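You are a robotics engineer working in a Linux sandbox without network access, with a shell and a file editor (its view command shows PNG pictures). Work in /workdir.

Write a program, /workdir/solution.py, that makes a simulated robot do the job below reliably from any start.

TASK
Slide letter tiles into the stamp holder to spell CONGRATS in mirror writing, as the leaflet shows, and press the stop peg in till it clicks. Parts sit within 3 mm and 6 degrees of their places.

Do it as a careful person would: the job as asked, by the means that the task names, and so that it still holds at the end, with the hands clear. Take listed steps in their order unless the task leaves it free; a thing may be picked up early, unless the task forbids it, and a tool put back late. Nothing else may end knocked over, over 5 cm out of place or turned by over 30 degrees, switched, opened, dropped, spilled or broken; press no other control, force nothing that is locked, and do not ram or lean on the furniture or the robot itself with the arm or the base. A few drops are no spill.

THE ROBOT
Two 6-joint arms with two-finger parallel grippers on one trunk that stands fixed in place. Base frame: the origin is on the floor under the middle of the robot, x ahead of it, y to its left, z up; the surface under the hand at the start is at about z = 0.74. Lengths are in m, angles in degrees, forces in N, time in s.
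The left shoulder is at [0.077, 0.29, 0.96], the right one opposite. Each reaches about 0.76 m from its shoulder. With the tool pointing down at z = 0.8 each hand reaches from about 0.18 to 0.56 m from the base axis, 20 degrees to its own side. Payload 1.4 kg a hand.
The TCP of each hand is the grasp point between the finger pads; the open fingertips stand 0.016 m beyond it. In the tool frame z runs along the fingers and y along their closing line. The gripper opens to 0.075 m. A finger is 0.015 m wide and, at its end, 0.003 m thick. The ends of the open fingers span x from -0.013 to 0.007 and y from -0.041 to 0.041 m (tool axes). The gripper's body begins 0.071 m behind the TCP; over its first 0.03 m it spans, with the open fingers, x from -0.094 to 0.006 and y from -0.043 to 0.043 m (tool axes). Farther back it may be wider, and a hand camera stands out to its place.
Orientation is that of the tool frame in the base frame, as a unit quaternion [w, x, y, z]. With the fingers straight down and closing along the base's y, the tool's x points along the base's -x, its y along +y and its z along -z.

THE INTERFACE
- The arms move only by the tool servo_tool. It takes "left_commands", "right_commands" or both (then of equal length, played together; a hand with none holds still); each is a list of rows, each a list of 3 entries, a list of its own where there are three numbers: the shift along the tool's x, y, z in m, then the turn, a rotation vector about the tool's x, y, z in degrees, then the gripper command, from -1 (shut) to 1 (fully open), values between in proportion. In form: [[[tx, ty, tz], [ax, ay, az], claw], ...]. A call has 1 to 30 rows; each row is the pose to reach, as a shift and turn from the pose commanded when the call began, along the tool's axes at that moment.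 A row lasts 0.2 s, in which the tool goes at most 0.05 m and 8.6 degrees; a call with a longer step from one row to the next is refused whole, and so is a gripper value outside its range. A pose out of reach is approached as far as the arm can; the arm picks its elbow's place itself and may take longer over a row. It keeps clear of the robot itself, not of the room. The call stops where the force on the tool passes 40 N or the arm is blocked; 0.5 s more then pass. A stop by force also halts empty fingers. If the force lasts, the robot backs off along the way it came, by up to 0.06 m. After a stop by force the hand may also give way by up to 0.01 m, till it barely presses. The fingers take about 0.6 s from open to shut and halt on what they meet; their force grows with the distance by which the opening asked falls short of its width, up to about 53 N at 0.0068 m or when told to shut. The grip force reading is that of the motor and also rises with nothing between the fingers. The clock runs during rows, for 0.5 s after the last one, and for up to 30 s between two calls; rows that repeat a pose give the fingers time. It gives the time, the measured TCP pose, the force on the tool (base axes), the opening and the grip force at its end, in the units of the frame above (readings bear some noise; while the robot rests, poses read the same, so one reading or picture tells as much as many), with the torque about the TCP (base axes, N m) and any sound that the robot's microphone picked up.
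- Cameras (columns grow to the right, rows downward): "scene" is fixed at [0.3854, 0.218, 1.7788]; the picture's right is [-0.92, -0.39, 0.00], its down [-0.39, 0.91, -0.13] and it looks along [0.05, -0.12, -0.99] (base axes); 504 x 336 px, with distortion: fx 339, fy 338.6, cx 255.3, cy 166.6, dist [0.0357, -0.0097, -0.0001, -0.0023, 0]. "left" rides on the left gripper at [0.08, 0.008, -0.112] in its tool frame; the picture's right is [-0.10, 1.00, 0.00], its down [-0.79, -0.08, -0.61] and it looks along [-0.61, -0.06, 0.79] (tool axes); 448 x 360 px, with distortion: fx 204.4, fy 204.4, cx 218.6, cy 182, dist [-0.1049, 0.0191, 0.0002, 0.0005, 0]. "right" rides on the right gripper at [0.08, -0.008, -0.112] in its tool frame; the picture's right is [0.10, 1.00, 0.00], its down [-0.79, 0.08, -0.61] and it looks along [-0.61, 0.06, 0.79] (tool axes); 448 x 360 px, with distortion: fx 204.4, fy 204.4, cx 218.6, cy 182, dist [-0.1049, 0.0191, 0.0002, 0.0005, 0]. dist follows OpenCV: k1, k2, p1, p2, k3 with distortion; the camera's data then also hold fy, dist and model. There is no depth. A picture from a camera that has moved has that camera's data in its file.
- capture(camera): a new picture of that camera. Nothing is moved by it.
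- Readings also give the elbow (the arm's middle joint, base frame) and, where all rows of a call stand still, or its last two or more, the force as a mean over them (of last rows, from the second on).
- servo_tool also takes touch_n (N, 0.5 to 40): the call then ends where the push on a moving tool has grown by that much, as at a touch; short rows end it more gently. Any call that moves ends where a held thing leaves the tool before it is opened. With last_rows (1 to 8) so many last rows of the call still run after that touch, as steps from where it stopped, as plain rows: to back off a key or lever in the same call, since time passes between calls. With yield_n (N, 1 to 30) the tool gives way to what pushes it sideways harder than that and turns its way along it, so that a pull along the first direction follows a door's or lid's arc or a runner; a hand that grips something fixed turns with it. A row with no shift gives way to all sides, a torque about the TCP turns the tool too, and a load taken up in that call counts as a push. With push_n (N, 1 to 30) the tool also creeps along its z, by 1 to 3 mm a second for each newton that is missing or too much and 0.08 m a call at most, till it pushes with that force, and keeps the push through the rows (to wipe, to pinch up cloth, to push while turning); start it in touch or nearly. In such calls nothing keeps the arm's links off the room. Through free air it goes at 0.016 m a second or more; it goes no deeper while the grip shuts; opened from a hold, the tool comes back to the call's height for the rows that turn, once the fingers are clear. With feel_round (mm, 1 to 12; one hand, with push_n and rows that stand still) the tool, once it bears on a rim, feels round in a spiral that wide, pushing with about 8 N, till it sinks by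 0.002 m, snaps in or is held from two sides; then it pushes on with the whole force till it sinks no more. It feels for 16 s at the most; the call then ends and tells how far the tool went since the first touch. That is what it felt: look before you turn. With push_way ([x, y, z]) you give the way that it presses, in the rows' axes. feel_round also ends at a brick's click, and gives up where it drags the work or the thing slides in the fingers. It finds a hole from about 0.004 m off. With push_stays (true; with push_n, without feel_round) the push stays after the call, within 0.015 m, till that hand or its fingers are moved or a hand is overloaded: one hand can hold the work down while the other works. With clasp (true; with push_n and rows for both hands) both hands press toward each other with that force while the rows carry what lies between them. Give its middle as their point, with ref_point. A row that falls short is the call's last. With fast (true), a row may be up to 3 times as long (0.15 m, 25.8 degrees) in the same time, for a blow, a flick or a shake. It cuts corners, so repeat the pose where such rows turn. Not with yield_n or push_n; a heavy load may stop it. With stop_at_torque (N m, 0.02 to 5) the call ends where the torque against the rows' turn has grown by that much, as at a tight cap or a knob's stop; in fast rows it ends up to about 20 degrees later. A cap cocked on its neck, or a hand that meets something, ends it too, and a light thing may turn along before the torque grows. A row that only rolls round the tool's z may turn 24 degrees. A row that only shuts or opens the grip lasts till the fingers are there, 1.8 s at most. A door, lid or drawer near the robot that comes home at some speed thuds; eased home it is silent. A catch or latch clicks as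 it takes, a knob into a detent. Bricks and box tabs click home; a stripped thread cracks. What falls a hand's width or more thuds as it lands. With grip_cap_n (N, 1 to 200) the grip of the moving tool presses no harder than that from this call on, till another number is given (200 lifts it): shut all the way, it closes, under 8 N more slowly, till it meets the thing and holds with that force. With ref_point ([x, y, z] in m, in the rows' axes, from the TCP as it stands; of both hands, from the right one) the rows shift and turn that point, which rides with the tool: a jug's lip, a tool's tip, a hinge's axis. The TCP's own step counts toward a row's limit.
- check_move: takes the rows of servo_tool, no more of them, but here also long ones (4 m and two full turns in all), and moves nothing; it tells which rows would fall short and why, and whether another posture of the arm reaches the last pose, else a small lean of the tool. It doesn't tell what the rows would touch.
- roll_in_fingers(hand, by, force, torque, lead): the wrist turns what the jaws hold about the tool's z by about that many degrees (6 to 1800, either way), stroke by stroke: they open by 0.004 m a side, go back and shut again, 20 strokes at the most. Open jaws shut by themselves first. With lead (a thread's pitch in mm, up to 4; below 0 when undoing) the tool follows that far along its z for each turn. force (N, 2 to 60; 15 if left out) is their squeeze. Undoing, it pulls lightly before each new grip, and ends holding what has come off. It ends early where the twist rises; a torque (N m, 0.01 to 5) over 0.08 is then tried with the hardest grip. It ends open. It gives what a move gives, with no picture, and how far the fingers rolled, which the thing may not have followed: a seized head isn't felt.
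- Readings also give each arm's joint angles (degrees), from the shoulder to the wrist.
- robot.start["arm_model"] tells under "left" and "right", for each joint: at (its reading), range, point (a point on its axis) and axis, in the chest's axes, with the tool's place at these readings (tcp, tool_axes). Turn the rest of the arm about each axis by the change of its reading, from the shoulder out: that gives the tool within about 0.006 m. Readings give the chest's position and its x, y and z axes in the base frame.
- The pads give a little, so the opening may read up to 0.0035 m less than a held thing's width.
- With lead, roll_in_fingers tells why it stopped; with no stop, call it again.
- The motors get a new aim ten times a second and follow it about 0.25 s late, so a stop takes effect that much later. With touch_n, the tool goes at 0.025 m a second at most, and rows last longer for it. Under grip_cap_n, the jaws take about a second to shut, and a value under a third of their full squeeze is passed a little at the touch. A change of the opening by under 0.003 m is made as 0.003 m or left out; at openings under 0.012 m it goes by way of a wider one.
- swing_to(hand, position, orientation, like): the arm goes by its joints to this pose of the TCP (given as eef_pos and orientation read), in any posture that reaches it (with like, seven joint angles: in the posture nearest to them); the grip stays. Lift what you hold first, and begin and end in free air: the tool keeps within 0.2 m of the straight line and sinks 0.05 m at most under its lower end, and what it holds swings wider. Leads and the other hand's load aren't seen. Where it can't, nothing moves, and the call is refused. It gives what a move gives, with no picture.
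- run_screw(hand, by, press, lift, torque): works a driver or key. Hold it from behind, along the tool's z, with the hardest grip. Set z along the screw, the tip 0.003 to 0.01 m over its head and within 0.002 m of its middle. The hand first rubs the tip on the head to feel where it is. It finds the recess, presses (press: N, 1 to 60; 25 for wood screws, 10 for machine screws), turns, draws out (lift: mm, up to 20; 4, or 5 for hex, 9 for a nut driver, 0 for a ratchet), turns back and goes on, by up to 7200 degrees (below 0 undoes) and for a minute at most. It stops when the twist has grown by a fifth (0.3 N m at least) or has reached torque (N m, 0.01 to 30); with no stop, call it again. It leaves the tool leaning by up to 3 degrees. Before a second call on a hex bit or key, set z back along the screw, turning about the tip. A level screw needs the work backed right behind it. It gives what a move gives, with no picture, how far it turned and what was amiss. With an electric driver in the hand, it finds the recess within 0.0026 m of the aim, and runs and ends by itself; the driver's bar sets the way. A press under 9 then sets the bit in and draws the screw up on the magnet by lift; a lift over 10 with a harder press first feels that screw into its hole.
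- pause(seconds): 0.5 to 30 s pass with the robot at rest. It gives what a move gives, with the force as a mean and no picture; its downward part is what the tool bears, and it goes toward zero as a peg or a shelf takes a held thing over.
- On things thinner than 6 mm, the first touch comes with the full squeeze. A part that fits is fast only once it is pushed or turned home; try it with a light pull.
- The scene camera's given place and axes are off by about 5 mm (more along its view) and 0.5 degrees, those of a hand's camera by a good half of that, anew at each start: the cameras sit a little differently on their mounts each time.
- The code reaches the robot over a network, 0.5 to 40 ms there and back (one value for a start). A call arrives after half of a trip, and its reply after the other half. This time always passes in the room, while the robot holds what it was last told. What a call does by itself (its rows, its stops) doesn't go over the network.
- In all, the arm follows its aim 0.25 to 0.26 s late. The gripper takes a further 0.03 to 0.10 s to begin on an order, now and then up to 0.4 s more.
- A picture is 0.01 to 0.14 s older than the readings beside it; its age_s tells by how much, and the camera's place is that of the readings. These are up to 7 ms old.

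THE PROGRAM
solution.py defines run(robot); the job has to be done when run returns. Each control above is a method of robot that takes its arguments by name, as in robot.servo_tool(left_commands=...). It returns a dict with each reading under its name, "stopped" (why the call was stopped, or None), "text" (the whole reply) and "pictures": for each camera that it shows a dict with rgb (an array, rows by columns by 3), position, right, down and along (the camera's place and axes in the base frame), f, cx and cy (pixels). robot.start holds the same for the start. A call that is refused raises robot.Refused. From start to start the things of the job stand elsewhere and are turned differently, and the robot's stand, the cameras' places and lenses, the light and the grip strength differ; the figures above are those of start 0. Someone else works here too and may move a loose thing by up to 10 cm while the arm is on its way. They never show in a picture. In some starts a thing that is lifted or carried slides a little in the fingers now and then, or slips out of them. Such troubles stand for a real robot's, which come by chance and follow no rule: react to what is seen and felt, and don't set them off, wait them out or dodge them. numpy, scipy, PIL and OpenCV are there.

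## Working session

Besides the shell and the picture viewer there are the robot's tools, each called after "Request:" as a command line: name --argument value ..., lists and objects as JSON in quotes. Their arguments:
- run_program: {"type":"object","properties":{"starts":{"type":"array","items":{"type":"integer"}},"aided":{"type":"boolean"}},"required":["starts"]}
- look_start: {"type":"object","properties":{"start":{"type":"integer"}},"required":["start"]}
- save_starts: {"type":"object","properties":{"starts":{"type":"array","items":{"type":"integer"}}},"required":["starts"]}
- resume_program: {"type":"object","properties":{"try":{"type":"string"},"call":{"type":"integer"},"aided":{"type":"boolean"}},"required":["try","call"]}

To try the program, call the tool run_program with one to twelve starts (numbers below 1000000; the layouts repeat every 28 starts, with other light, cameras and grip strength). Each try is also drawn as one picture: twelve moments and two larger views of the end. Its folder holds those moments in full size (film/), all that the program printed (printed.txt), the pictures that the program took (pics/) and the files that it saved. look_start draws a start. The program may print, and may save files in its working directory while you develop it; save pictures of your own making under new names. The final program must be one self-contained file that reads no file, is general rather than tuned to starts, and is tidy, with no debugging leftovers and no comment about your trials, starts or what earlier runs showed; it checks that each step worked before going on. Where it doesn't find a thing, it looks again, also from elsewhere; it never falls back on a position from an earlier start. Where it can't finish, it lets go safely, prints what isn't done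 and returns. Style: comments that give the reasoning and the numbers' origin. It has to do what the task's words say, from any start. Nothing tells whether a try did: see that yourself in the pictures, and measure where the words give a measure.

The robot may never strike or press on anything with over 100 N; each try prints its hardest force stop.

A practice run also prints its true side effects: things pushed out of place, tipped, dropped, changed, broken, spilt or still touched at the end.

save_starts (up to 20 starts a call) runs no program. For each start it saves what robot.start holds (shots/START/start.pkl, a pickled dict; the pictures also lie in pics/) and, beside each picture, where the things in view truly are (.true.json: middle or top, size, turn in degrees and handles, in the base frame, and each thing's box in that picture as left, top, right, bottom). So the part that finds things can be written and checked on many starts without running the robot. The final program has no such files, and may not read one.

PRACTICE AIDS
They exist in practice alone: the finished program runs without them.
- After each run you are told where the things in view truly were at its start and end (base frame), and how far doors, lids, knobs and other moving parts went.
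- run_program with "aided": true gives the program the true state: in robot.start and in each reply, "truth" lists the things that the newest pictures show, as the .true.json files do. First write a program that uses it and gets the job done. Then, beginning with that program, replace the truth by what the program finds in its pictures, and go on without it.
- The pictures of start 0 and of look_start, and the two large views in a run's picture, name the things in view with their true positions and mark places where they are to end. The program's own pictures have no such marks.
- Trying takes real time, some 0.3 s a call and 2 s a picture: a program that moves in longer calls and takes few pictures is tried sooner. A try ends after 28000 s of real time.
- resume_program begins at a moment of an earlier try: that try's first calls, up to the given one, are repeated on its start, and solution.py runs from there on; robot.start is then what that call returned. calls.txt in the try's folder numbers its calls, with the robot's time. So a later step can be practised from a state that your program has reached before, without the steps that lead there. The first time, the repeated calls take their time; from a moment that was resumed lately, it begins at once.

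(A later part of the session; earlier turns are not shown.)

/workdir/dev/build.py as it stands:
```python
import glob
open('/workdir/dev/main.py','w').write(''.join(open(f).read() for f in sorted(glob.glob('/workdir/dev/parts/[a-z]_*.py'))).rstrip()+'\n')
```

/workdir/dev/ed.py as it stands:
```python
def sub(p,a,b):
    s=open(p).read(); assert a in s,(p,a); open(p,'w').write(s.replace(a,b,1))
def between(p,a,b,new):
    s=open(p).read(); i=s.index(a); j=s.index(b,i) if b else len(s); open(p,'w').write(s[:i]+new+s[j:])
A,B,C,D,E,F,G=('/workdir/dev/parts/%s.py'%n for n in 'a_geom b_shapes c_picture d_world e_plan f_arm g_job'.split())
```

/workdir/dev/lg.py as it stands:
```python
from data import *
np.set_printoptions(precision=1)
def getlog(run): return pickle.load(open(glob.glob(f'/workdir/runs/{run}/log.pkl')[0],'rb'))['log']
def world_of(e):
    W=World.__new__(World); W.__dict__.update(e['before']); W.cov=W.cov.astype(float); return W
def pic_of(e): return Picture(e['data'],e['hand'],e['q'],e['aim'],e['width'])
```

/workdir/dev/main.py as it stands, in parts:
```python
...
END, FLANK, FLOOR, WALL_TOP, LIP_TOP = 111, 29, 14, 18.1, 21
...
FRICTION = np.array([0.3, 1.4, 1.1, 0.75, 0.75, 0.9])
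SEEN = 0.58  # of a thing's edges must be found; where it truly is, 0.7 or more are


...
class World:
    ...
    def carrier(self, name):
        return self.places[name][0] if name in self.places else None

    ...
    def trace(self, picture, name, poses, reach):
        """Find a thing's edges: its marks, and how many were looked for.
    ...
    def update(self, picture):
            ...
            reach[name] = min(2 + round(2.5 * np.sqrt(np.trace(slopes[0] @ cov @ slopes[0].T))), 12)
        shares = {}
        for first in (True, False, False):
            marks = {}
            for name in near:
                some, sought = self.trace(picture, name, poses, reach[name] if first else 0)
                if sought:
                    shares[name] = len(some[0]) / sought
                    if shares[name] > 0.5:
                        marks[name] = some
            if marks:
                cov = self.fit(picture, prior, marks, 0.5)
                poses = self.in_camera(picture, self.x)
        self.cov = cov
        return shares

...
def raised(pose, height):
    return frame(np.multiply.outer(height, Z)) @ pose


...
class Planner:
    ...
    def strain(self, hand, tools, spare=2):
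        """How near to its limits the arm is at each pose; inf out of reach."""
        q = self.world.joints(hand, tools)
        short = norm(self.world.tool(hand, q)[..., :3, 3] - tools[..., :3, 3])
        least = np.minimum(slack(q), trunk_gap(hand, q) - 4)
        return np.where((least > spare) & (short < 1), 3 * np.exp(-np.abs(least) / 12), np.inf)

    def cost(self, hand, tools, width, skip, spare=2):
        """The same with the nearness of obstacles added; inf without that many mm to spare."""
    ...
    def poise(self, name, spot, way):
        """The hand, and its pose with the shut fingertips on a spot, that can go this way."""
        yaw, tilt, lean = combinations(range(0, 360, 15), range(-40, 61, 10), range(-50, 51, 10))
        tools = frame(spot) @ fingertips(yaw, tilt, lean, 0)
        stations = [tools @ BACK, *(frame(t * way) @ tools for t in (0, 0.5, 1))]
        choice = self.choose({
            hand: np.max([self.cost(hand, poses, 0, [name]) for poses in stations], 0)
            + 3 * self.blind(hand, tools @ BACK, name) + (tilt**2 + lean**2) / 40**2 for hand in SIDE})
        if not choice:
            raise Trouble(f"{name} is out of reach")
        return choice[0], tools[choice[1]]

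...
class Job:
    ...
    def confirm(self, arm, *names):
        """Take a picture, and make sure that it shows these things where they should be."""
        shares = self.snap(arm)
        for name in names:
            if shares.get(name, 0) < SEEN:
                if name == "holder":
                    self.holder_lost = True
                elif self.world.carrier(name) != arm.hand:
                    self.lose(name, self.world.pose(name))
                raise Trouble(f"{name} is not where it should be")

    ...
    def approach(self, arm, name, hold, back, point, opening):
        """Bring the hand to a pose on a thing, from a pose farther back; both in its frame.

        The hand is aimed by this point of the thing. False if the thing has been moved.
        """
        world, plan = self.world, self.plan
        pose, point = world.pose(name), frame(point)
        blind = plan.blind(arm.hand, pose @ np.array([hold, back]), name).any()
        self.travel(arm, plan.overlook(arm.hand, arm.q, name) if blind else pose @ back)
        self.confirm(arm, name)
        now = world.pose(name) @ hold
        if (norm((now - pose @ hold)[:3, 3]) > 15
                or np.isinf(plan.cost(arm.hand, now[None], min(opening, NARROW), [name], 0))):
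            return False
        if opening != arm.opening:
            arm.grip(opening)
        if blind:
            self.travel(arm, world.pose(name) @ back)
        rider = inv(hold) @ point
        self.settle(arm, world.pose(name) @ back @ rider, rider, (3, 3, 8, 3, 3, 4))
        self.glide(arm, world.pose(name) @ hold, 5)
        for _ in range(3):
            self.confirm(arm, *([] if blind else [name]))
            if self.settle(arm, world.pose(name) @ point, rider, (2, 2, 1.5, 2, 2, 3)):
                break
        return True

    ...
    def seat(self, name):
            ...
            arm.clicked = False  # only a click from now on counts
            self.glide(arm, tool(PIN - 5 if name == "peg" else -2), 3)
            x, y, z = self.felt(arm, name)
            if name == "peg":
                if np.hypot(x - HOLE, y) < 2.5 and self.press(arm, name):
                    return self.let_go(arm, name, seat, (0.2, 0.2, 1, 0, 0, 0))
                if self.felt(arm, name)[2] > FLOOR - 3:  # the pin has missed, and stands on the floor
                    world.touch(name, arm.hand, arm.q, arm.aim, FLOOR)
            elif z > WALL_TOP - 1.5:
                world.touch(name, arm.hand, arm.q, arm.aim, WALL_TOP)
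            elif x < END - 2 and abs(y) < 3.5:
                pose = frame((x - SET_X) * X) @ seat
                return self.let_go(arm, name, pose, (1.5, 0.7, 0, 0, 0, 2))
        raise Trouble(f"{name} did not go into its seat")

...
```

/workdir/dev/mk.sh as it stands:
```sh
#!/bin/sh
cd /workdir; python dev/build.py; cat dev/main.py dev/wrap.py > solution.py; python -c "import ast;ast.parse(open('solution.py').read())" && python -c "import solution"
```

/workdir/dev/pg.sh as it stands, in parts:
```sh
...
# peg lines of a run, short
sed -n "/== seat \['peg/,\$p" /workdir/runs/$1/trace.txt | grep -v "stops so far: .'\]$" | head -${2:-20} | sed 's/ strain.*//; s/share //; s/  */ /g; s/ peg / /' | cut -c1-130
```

View /workdir/dev/m.png

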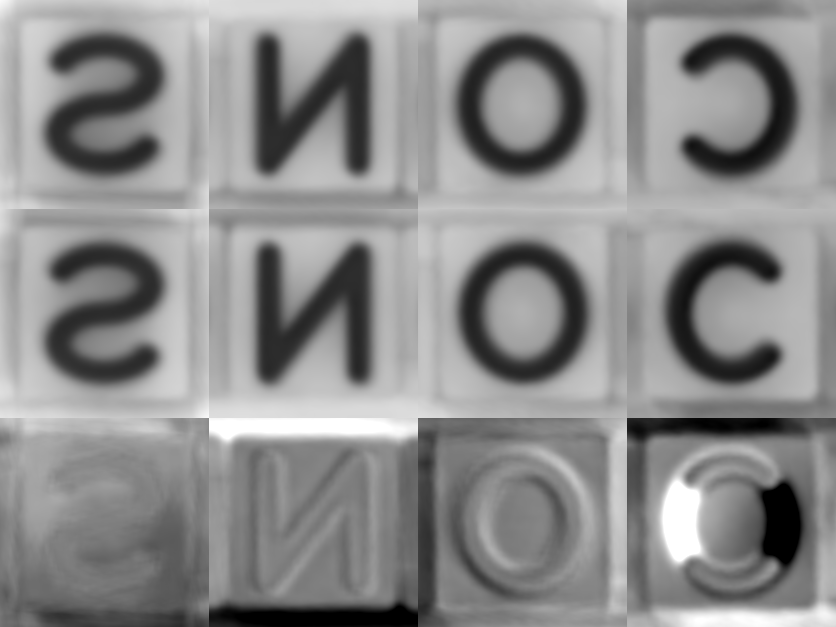

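```bash
cd /workdir; awk '$1+0>=120 && $1+0<=262 || /^==|^!!/' runs/028_start32/trace.txt | sed -n '6,52p' | sed 's/share //; s/  */ /g; s/ F \[[^]]*\]//' | cut -c1-170
```

```text
== take ['S'] at call 99
== drag ['S'] at call 99
== search ['S'] at call 115
 125 search r S w0.0 0.93 h 0.95 est [-119. 96.2 0. -0. -0. -164.8] true [-118.1 97.4] z0 yaw14 tilt0 strain [ 0.1 0. -0.3 0.1 0. -0.7]
 127 search r S w0.0 0.96 h 0.94 est [-119. 96.2 0. -0. -0. -164.9] true [-118.1 97.4] z0 yaw14 tilt0 strain [ 0.1 0. -0.3 0.1 0. -0.7]
== take ['S'] at call 127
 134 approach l S w53.7 0.97 h 1.00 est [-118.9 96.1 0. -0. -0. -165.3] true [-118.1 97.4] z0 yaw14 tilt0 strain [-0.2 0.5 -0.8 0.4 0.3 -0. ]
 139 approach l S w53.7 0.92 h 1.00 est [-118.8 96.1 0. -0. -0. -165.3] true [-118.1 97.4] z0 yaw14 tilt0 strain [ 0. 1.4 0.2 -0.5 -0.2 -0.1]
 143 approach l S w53.7 0.94 h 1.00 est [-118.7 96.2 0. -0. -0. -165.5] true [-118.1 97.4] z0 yaw14 tilt0 strain [-0. 1. 1.2 -1.1 0.7 -0.1]
 147 take l S w20.8 0.93 h 1.00 inhand [14.1 0.2 18.6] true [-117.6 100.9] z23 yaw14 tilt1 strain [ 0. -2.9 -0.4 0.2 -0.1 0.1]
== seat ['S'] at call 147
 150 seat l S w20.8 0.95 h 0.82 est [ 100.4 -3.6 39.9 0.1 -0.8 -179.5] true [99.2 -0.1] z38 yaw-1 tilt1 strain [-0.2 0.8 0.6 -1. -0.1 -0.1]
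 153 seat l S w20.8 0.98 h 0.81 est [ 101.6 -1.3 22.3 -0. 0.2 -179.6] true [101.2 2.1] z20 yaw-1 tilt1 strain [-0.4 1.3 0.6 -0.8 0. 0. ]
 157 seat l S w20.8 0.98 h 0.78 est [103.6 -0.4 22.3 0.2 -0.9 179.9] true [103.3 3. ] z20 yaw-2 tilt1 strain [ 0.3 1.3 0.4 -0.9 -0.1 -0.8]
 160 seat l S w20.8 0.95 h 0.72 est [ 102.7 6.3 20.3 -0.3 3.1 -179.9] true [102.1 9.3] z18 yaw-2 tilt2 strain [-0.2 1.8 -1. 0.1 -0.1 -0.3]
 164 seat l S w20.8 0.98 h 0.87 est [103.8 -1.3 20.8 -0. -0.2 179.9] true [103.4 1.6] z19 yaw-2 tilt1 strain [ 0. -1.6 -1.3 0.9 -0. 0.2]
 167 seat l S w20.8 0.91 h 0.88 est [ 104.2 0.2 22.2 0.6 0.9 -179.6] true [103.3 3. ] z20 yaw-1 tilt1 strain [ 0. -1.7 -1.1 -1.1 -0. -0.5]
 170 seat l S w20.8 0.98 h 0.85 est [102. 5.9 20.6 0.6 -3. 179.8] true [101.5 8.5] z18 yaw-2 tilt1 strain [-0.1 2. -1.2 0.2 -0.4 0.5]
 173 seat l S w20.8 0.98 h 0.92 est [ 103.2 0.9 21. 0.2 0.9 -179.9] true [102.5 3.6] z19 yaw-1 tilt2 strain [-0.1 -1.8 -1.4 1.7 -0.1 -0.7]
 176 seat l S w20.8 0.95 h 0.91 est [ 103.9 -0.6 21.2 0.6 0.2 -179.6] true [103.4 1.6] z19 yaw-1 tilt2 strain [-0.1 -1.7 -1.1 0.8 -0.1 -0.8]
 179 seat l S w20.8 0.95 h 0.92 est [102.2 5.8 20.6 0.6 -2.7 179.8] true [102.2 7.9] z19 yaw-2 tilt1 strain [-0.1 2. -0.4 -0. -0.4 0.5]
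!! trouble S did not go into its seat
== recover [] at call 179
 184 recover l S w20.8 0.95 h 0.85 est [102.4 4.3 58.6 0.4 -3.9 179.7] true [102.3 6.4] z56 yaw-2 tilt1 strain [-0. -0.1 -0. 0. -0.1 0.1]
== seat ['S'] at call 184
 187 seat l S w20.8 0.95 h 0.90 est [ 102.5 -0.3 44.9 -0.1 0.6 -179.7] true [102. 1.5] z42 yaw-1 tilt3 strain [-0. 0. -0.4 0.1 0.2 0.1]
 190 seat l S w20.8 1.00 h 0.94 est [ 102.7 -1.9 21. -0. -0.4 -179.9] true [102.1 0. ] z18 yaw-1 tilt4 strain [-0.3 1.3 0.5 -0.7 0.3 0.2]
 200 seat l S w20.8 1.00 h 0.96 est [ 103.9 -1.1 19.8 -0.1 -0.3 -179.9] true [103.5 0.1] z17 yaw-1 tilt4 strain [ 0.5 1.1 0.4 -1.6 0.4 -0.7]
 209 seat l S w20.8 1.00 h 0.93 est [104.4 -1. 20.8 0.5 0.3 179.7] true [104.1 0.9] z18 yaw-2 tilt3 strain [-0.7 -2.1 0.4 -1.9 0.4 0.7]
 214 seat l S w20.8 0.95 h 0.94 est [ 104.3 0.3 23. -0.3 0.5 -179.9] true [104. 2.3] z20 yaw-1 tilt3 strain [ 0.4 -1.8 0.3 -0.9 0.4 0.9]
 217 seat l S w20.8 0.95 h 0.94 est [ 103.5 5.9 20.9 -0.4 2.3 -180. ] true [103. 7.2] z19 yaw-2 tilt2 strain [-0. 2. -0.1 -0.1 0.3 0.2]
 220 seat l S w20.8 1.00 h 0.93 est [104.5 -1.2 20.5 0. 0.5 179.9] true [104.2 -0.5] z18 yaw-2 tilt5 strain [ 0.1 -1.7 -1.2 0.8 0.1 0.2]
 224 seat l S w20.8 1.00 h 0.94 est [ 102.8 -0.2 22.4 0. -0.5 -179.8] true [102.1 0. ] z19 yaw-1 tilt5 strain [ 0.4 -1.7 -0.9 0.9 0.1 0.8]
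 227 seat l S w20.8 1.00 h 0.91 est [ 102.7 0.2 16.6 -0.2 -0.1 -179.8] true [102.7 0.8] z14 yaw-1 tilt4 strain [-0.2 1.8 0.9 -1.4 0.2 0. ]
 230 seat l S w20.8 0.95 h 0.93 est [ 103. -2.4 18.6 -0.1 -0.8 -179.9] true [102.2 -1.4] z15 yaw-1 tilt5 strain [-0. -1.9 -1.3 0.9 0.3 0.2]
 237 seat l S w20.8 0.98 h 0.93 est [ 105.1 -0.2 21.4 -0.3 -0.7 -179.8] true [104.9 0.2] z18 yaw-1 tilt5 strain [-0.3 1.3 -0.9 0.8 0.7 0.8]
 240 seat l S w20.8 0.98 h 0.92 est [105.6 0.1 16.9 0.3 0.4 179.9] true [105.5 1. ] z14 yaw-2 tilt5 strain [ 0.5 1.7 1.2 -1.9 0.9 0.3]
!! trouble S did not go into its seat
== recover [] at call 240
 245 recover l S w20.8 1.00 h 0.77 est [106. -2.6 58.2 0.1 3.2 179.7] true [105.6 -0.4] z55 yaw-2 tilt5 strain [-0. -0.1 -0.1 0.1 -0.1 -0. ]
== seat ['S'] at call 245
 248 seat l S w20.8 1.00 h 0.86 est [105.4 0.3 46.1 0.4 0.2 179.8] true [104.8 1.7] z43 yaw-2 tilt3 strain [ 0.2 -0.1 0.3 -0.8 0.3 0. ]
 251 seat l S w20.8 1.00 h 0.93 est [106.3 -0.4 22.3 -0.1 0.2 179.8] true [105.5 1. ] z20 yaw-2 tilt4 strain [ 0.2 1.2 0.8 -0.9 0.2 -0.2]
 254 seat l S w20.8 0.97 h 0.94 est [103.8 -0.6 21.9 0.3 0.1 179.7] true [103.5 0.1] z19 yaw-2 tilt3 strain [ 0.4 1.2 0.7 -0.8 0.2 0.6]
 257 seat l S w20.8 0.97 h 0.92 est [ 104. -0.2 16.5 -0.1 0.3 -179.9] true [103.5 0.1] z14 yaw-1 tilt3 strain [-0.1 1.8 0.3 -1.3 0.1 -0.6]
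 261 let_go l S w37.7 1.00 h 0.88 est [104. 0.3 14. 0. 0. 179.5] true [103.5 0.1] z14 yaw-2 tilt0 strain [ 0.2 -1.8 -1.1 0.6 0.1 0.2]
== slide ['S'] at call 261
```

```bash
cd /workdir/dev; python show.py 028_start33 224 254 028_start46 456
```

```text
(no output)
```

View /workdir/dev/m.png

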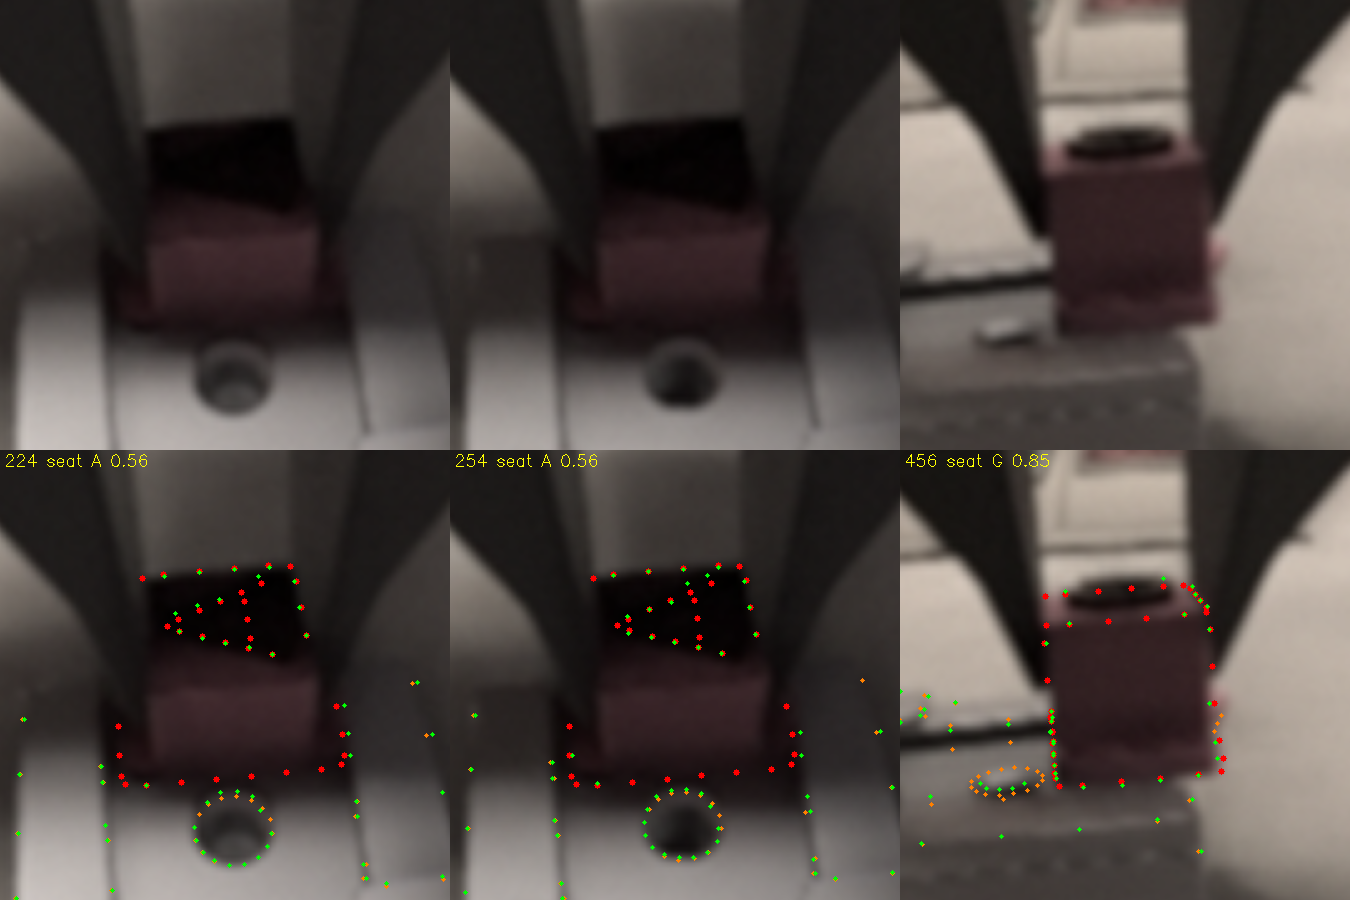

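```bash
cd /workdir/dev; cat > t42.py <<'E'
import re,glob,numpy as np,sys
rows=[]
for f in sorted(glob.glob('/workdir/runs/0[12]*/trace.txt')):
    if f.split('/')[3][:3]<'019': continue
    L=open(f).read().split('\n')
    for l,nx in zip(L,L[1:]):
        m=re.match(r' *(\d+) seat . ([A-Z]) w\S+ share (\S+) h (\S+) est \[([^]]*)\] true \[([^]]*)\] z(\d+) yaw(\S+) tilt(\d+).*strain \[([^]]*)\]',l)
        if not m: continue
        e=np.array(m[5].split(),float); t=np.array(m[6].split(),float); st=np.array(m[10].split(),float)
        rows.append((f.split('/')[3],int(m[1]),m[2],float(m[3]),float(m[4]),e,t,int(m[7]),int(m[9]),'let_go' in nx))
IN=[r for r in rows if r[7]<=14]; print('in',len(IN),'est z',np.percentile([r[5][2] for r in IN],[0,5,25,50,75,95,100]).round(1))
print('ybias',np.percentile([abs(r[5][1]-r[6][1]) for r in IN],[50,75,90,95,100]).round(1),'|y|',np.percentile([abs(r[5][1]) for r in IN],[50,90,100]))
print('share in',np.sort([r[3] for r in IN])[:10],'holder',np.sort([r[4] for r in rows])[:12])
print('share all',np.sort([r[3] for r in rows])[:12])
for r in rows:
    if 14<r[7]<=18 or (r[7]<=14 and (not r[9] or r[5][2]>15.8)): print(r[0],r[1],r[2],r[5][[1,2,3,4]],r[6][1],r[7],r[8],r[9])
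E
python t42.py
```

```text
in 164 est z [13.3 13.6 14.1 14.4 14.8 15.4 16.9]
ybias [0.6 0.9 1.4 1.5 2.4] |y| [0.5 1.2 3.1]
share in [0.56 0.56 0.62 0.64 0.64 0.66 0.67 0.68 0.69 0.7 ] holder [0.56 0.61 0.62 0.67 0.67 0.68 0.69 0.69 0.69 0.7  0.7  0.71]
share all [0.56 0.56 0.61 0.62 0.64 0.64 0.66 0.67 0.67 0.68 0.68 0.69]
019_start12 223 R [-0.1 19.2 -0.1  0.1] -0.8 18 1 False
019_start12 265 G [ 1.9 20.   0.2 -0.2] 0.3 18 2 False
019_start22 468 C [ 1.9 17.9  0.5  1. ] 1.2 18 1 False
022_start12 464 C [-2.1 18.5 -0.2 -0.8] -2.2 18 0 False
022_start18 200 A [ 1.  18.1  1.1 -0.4] 1.1 18 1 False
022_start21 118 S [ 1.7 16.2  0.1  1.9] 3.3 14 4 True
022_start21 222 A [-1.9 17.7  0.8  0.1] -1.1 18 2 False
022_start21 768 C [-0.5 20.4  1.6  0.1] -0.8 18 4 False
022_start21 779 C [ 3.1 16.1  0.9 -0. ] 3.3 14 5 True
022_start7 412 R [-1.  16.1 -0.2  1.2] 0.1 16 1 False
022_start7 488 G [-3.9 18.7 -0.2  1.3] -2.4 18 1 False
022_start7 499 G [ 0.2 14.1 -0.2  1.4] 2.2 14 0 False
028_start28 589 C [-1.5 16.2  0.  -0.5] -1.7 16 1 True
028_start32 160 S [ 6.3 20.3 -0.3  3.1] 9.3 18 2 False
028_start32 170 S [ 5.9 20.6  0.6 -3. ] 8.5 18 1 False
028_start32 190 S [-1.9 21.  -0.  -0.4] 0.0 18 4 False
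028_start32 200 S [-1.1 19.8 -0.1 -0.3] 0.1 17 4 False
028_start32 209 S [-1.  20.8  0.5  0.3] 0.9 18 3 False
028_start32 220 S [-1.2 20.5  0.   0.5] -0.5 18 5 False
028_start32 227 S [ 0.2 16.6 -0.2 -0.1] 0.8 14 4 False
028_start32 230 S [-2.4 18.6 -0.1 -0.8] -1.4 15 5 False
028_start32 237 S [-0.2 21.4 -0.3 -0.7] 0.2 18 5 False
028_start32 240 S [ 0.1 16.9  0.3  0.4] 1.0 14 5 False
028_start32 257 S [-0.2 16.5 -0.1  0.3] 0.1 14 3 True
028_start32 522 G [ 6.4 18.6  1.3  0.5] 5.0 18 1 False
028_start33 224 A [-1.1 14.5 -0.5  0.3] -1.3 14 0 False
028_start33 254 A [-1.  14.2 -0.5  0. ] -2.0 14 1 False
028_start33 507 O [ 0.8 18.6 -0.4  0.4] 0.2 18 0 False
028_start46 105 S [ 1.5 18.1  0.   0.4] 1.8 18 0 False
028_start46 532 G [-1.3 19.9 -0.4  0. ] -0.3 17 4 False
028_start46 536 G [-0.5 20.3  0.2 -0.1] 0.9 18 4 False
028_start46 539 G [ 1.2 16.2  0.4 -0.2] 2.3 14 4 True
028_start50 139 S [-1.7 18.1 -0.2 -0.6] -2.3 18 0 False
```

```bash
cd /workdir; sed -n "/== take \['G/,/== seat \['G/p" runs/028_start46/trace.txt | sed 's/share //; s/  */ /g; s/ F \[[^]]*\]//; s/ strain.*//' | grep -v "== take\|stops so far: .'\]$" | cut -c1-330 | head -50
```

```text
== drag ['G'] at call 328
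 331 approach l G w53.8 1.00 h -1.00 est [355.1 -59.9 0. 0. 0. -80.2] true [354.4 -57.7] z0 yaw-80 tilt0
 337 approach l G w0.0 -1.00 h 0.79 est [355.1 -60. 0. 0. 0. -80.3] true [354.4 -57.7] z0 yaw-80 tilt0
 341 approach l G w0.0 -1.00 h 0.70 est [355.1 -60. 0. 0. 0. -80.3] true [354.4 -57.7] z0 yaw-80 tilt0
 call 342 servo_tool ["left hand out of reach, approached as far as the arm can: row 4 (row 4: the arm would meet the robot's body; short by 0.004 m and 1.0 degrees)"]
!! trouble the left hand fell short
== recover [] at call 343
 348 recover l w0.0
== drag ['G'] at call 348
 351 approach l G w53.8 1.00 h 0.90 est [355.1 -59.5 0. 0. 0. -80.3] true [354.4 -57.7] z0 yaw-80 tilt0
 356 approach l G w0.0 -1.00 h 0.78 est [355.1 -59.5 0. 0. 0. -80.3] true [354.4 -57.7] z0 yaw-80 tilt0
 359 approach l G w0.0 -1.00 h 0.58 est [355.1 -59.5 0. 0. 0. -80.3] true [354.4 -57.7] z0 yaw-80 tilt0
 call 360 servo_tool ["left hand out of reach, approached as far as the arm can: row 3 (row 3: the arm would meet the robot's body; short by 0.008 m and 1.0 degrees)"]
!! trouble the left hand fell short
== recover [] at call 361
 366 recover l w0.0
== drag ['G'] at call 366
 372 approach r G w53.8 0.95 h -1.00 est [355.1 -59.5 0. 0. 0. -80.3] true [354.4 -57.7] z0 yaw-80 tilt0
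 378 approach r G w0.0 -1.00 h 1.00 est [355. -59.5 0. 0. 0. -80.3] true [354.4 -57.7] z0 yaw-80 tilt0
 381 approach r G w0.0 -1.00 h 0.89 est [355. -59.5 0. 0. 0. -80.3] true [354.4 -57.7] z0 yaw-80 tilt0
 386 drag r G w54.0 0.97 h 1.00 est [343.7 -40.7 0. 0. 0. -81.6] true [343. -38.9] z0 yaw-82 tilt0
== drag ['G'] at call 386
 389 approach r G w54.0 1.00 h 0.88 est [343.9 -40.4 0. 0. 0. -82.1] true [343. -38.9] z0 yaw-82 tilt0
 393 approach r G w0.0 -1.00 h 0.92 est [344. -40.5 0. 0. 0. -82. ] true [343. -38.9] z0 yaw-82 tilt0
!! trouble G is not where it should be
== recover [] at call 393
 398 recover r w0.0
== search ['G'] at call 398
 401 search r G w0.0 0.96 h -1.00 est [344. -40.7 0. 0. 0. -82.5] true [343. -38.9] z0 yaw-82 tilt0
 403 search r G w0.0 0.96 h -1.00 est [344. -40.8 0. 0. 0. -82.5] true [343. -38.9] z0 yaw-82 tilt0
== drag ['G'] at call 403
 406 approach r G w54.0 1.00 h 0.86 est [344. -40.7 0. 0. 0. -82.4] true [343. -38.9] z0 yaw-82 tilt0
 410 approach r G w0.0 -1.00 h 0.89 est [344.1 -40.7 0. 0. 0. -82.4] true [343. -38.9] z0 yaw-82 tilt0
!! trouble G is not where it should be
== recover [] at call 410
 415 recover r w0.0
== search ['G'] at call 415
 418 search r G w0.0 0.98 h 0.94 est [344.4 -40.4 0. 0. 0. -82.1] true [343. -38.9] z0 yaw-82 tilt0
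 420 search r G w0.0 0.98 h 0.93 est [344.4 -40.4 0. 0. 0. -82.1] true [343. -38.9] z0 yaw-82 tilt0
== drag ['G'] at call 420
 423 approach r G w54.0 1.00 h 0.83 est [344.4 -40.4 0. 0. 0. -82.2] true [343. -38.9] z0 yaw-82 tilt0
 428 approach r G w0.0 -1.00 h 1.00 est [344.4 -40.4 0. 0. 0. -82.2] true [343. -38.9] z0 yaw-82 tilt0
 431 approach r G w0.0 -1.00 h -1.00 est [344.4 -40.4 0. 0. 0. -82.2] true [343. -38.9] z0 yaw-82 tilt0
 436 drag r G w54.2 0.94 h 0.56 est [345.9 -14. 0. 0. 0. -85.6] true [344.7 -14.5] z0 yaw-85 tilt0
 442 approach l G w53.8 0.96 h -1.00 est [346.2 -15.5 0. 0. 0. -86. ] true [344.7 -14.5] z0 yaw-85 tilt0
 446 approach l G w53.8 0.81 h -1.00 est [346.3 -15.6 0. 0. 0. -85.6] true [344.7 -14.5] z0 yaw-85 tilt0
 450 take l G w20.9 0.88 h -1.00 inhand [11.5 0.2 21.8] true [345.6 -14. ] z27 yaw-86 tilt0
== seat ['G'] at call 450
```

```bash
cd /workdir/dev; python - <<'E'
from ed import *
sub(G,'''            self.confirm(arm, *([] if blind else [name]))''','''            self.confirm(arm, *([] if blind or not opening else [name]))''')
sub(G,'elif z > WALL_TOP - 1.5:','elif z > WALL_TOP - 1:')
sub(G,'''            if shares.get(name, 0) < SEEN:
                if name == "holder":
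                    self.holder_lost = True
                elif self.world.carrier(name) != arm.hand:
''','''            held = self.world.carrier(name) == arm.hand
            if shares.get(name, 0) < (GLIMPSED if held else SEEN):
                if name == "holder":
                    self.holder_lost = True
                elif not held:
''')
sub(D,'''SEEN = 0.58  # of a thing's edges must be found; where it truly is, 0.7 or more are
''','''SEEN = 0.58  # of a thing's edges must be found; where it truly is, 0.7 or more mostly are
GLIMPSED = 0.5  # will do to learn from, and for a held thing, which is in the hand's shadow
''')
sub(D,'if shares[name] > 0.5:','if shares[name] > GLIMPSED:')
sub(E,'''            hand: np.max([self.cost(hand, poses, 0, [name]) for poses in stations], 0)
''','''            hand: np.max([self.cost(hand, poses, 0, [name]) for poses in stations], 0)
            + self.strain(hand, raised(tools, -20))  # pressing, the command lies that much lower
''')
E
python build.py; cat t31.py | head -60
```

```text
from t9 import *
np.set_printoptions(precision=0)
import multiprocessing as mp
def angles(t):
    z=t[:3,2]; return 'tilt%.0f'%np.degrees(np.arccos(-z[2]))
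def one(s):
    W,T,P=true_world(s); out=[]; t0=time.time()
    h0=P.hardship(T['holder']); d=P.handier(); out.append('H%.1f'%h0)
    if d is not None: out.append(f'DRAW {(d-T["holder"])[:2,3]} H{P.hardship(d):.1f} {time.time()-t0:.0f}s'); P.vacated.extend(apply(T['holder'],HOLDER.corners)); W.put('holder',d,flat(1,1))
    H=W.pose('holder')
    for i,n in enumerate([*WORD,'peg']):
        if n not in T: continue
        g=P.grip(n)
        if not g:
            try:
                way=P.way_in(n); h,t=P.poise(n,T[n][:3,3]+LETTER_Z*Z-4*unit(way),way); o=f'{n} drag {h[0]} {way[:2]} {angles(t)} blind{P.blind(h,np.array([t,t@BACK]),n).any()}'; P.overlook(h,W.joints(h,t),n)
                W.put(n,frame(way)@T[n],flat(1,1)); o+=' ok' if P.grip(n) else ' AGAIN'
            except Trouble as e: o=str(e)+'!!!'
            out.append(o)
        elif np.isinf(P.seating(g[0],n,g[1][None])).all(): out.append(n+' via')
        P.vacated.append(T[n][:3,3])
        if n!='peg':
            W.put(n,frame((SET_X,0,FLOOR)),flat(1,1),'holder')
            if i in (0,7):
                h,pu=P.push(n); k=np.argmin(np.abs(PUSHERS[0]-pu).sum((1,2))); y,t,l=combinations(range(0, 360, 15), range(-30, 46, 15), range(-30, 31, 15))[:,k]
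            W.put(n,frame((PLACES[n],0,FLOOR)),flat(1,1),'holder')
            if i in (0,7):
                q=W.joints(h,raised(W.pose(n)@pu,35)); spot=W.pose(n)[:3,3]+PINCH; t1=time.time(); tl=P.overlook(h,q,n); ray=(tl@W.lens(h))[:3,3]-spot
                0 if PUSHERS[1][k]<1.2 else out.append(f'{n} push {h[0]} {y:.0f},{t:.0f},{l:.0f} c{PUSHERS[1][k]:.1f} look el{np.degrees(np.arcsin(unit(ray)[2])):.0f} d{norm(ray):.0f} dq{norm(W.joints(h,tl)-q):.0f}')
        elif g:
            c=P.seating(g[0],n,g[1][None])[:,0]; t=P.seats(n)[c.argmin()]@g[1]
            out.append('peg %s %s yaw %.0f tilt %.0f cost %.1f gap %.1f %.0fs'%(g[0][0],'',heading(t@turn(Y,180)),np.degrees(np.arcsin((t@turn(Y,180))[2,0])),c.min(),P.clearance((H@t)[None],22,skip=['peg','holder'])[0],time.time()-t0))
    if d is not None: out.append('back '+str([bool(P.haul(frame(k*unit((d-T['holder'])[:3,3]))@T['holder'])) for k in (0,15,30)]))
    return f'{s} '+' | '.join(out)
with mp.Pool(4) as p:
    for o in p.map(one,[int(a) for a in sys.argv[1:]] or range(28)): print(o)
```

```bash
cd /workdir/dev; timeout 560 python t31.py 6 8 11 15 16 18 20 21 2>&1 | sed 's/ | [A-Z] via//g; s/ | peg.*//' | cut -c1-330
```

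```text
6 H0.9 | S drag l [-32. -90.] tilt41 blindFalse ok
8 H1.2 | G drag r [65. 69.] tilt30 blindTrue ok
11 H0.9 | S drag l [-93. -17.] tilt51 blindFalse ok
15 H0.6 | O drag l [-80. -51.] tilt40 blindFalse ok
16 H0.8 | S drag l [-79. -52.] tilt51 blindFalse ok
18 H0.5 | G drag r [25. -1.] tilt30 blindTrue AGAIN
20 H0.6 | S drag l [-94. -15.] tilt51 blindFalse ok
21 H1.1 | R drag l [-88. -35.] tilt53 blindFalse ok | C drag l [-82. -48.] tilt40 blindFalse ok
```

```bash
cd /workdir; sh dev/mk.sh; rm -f trace.txt
```

```text
(no output)
```

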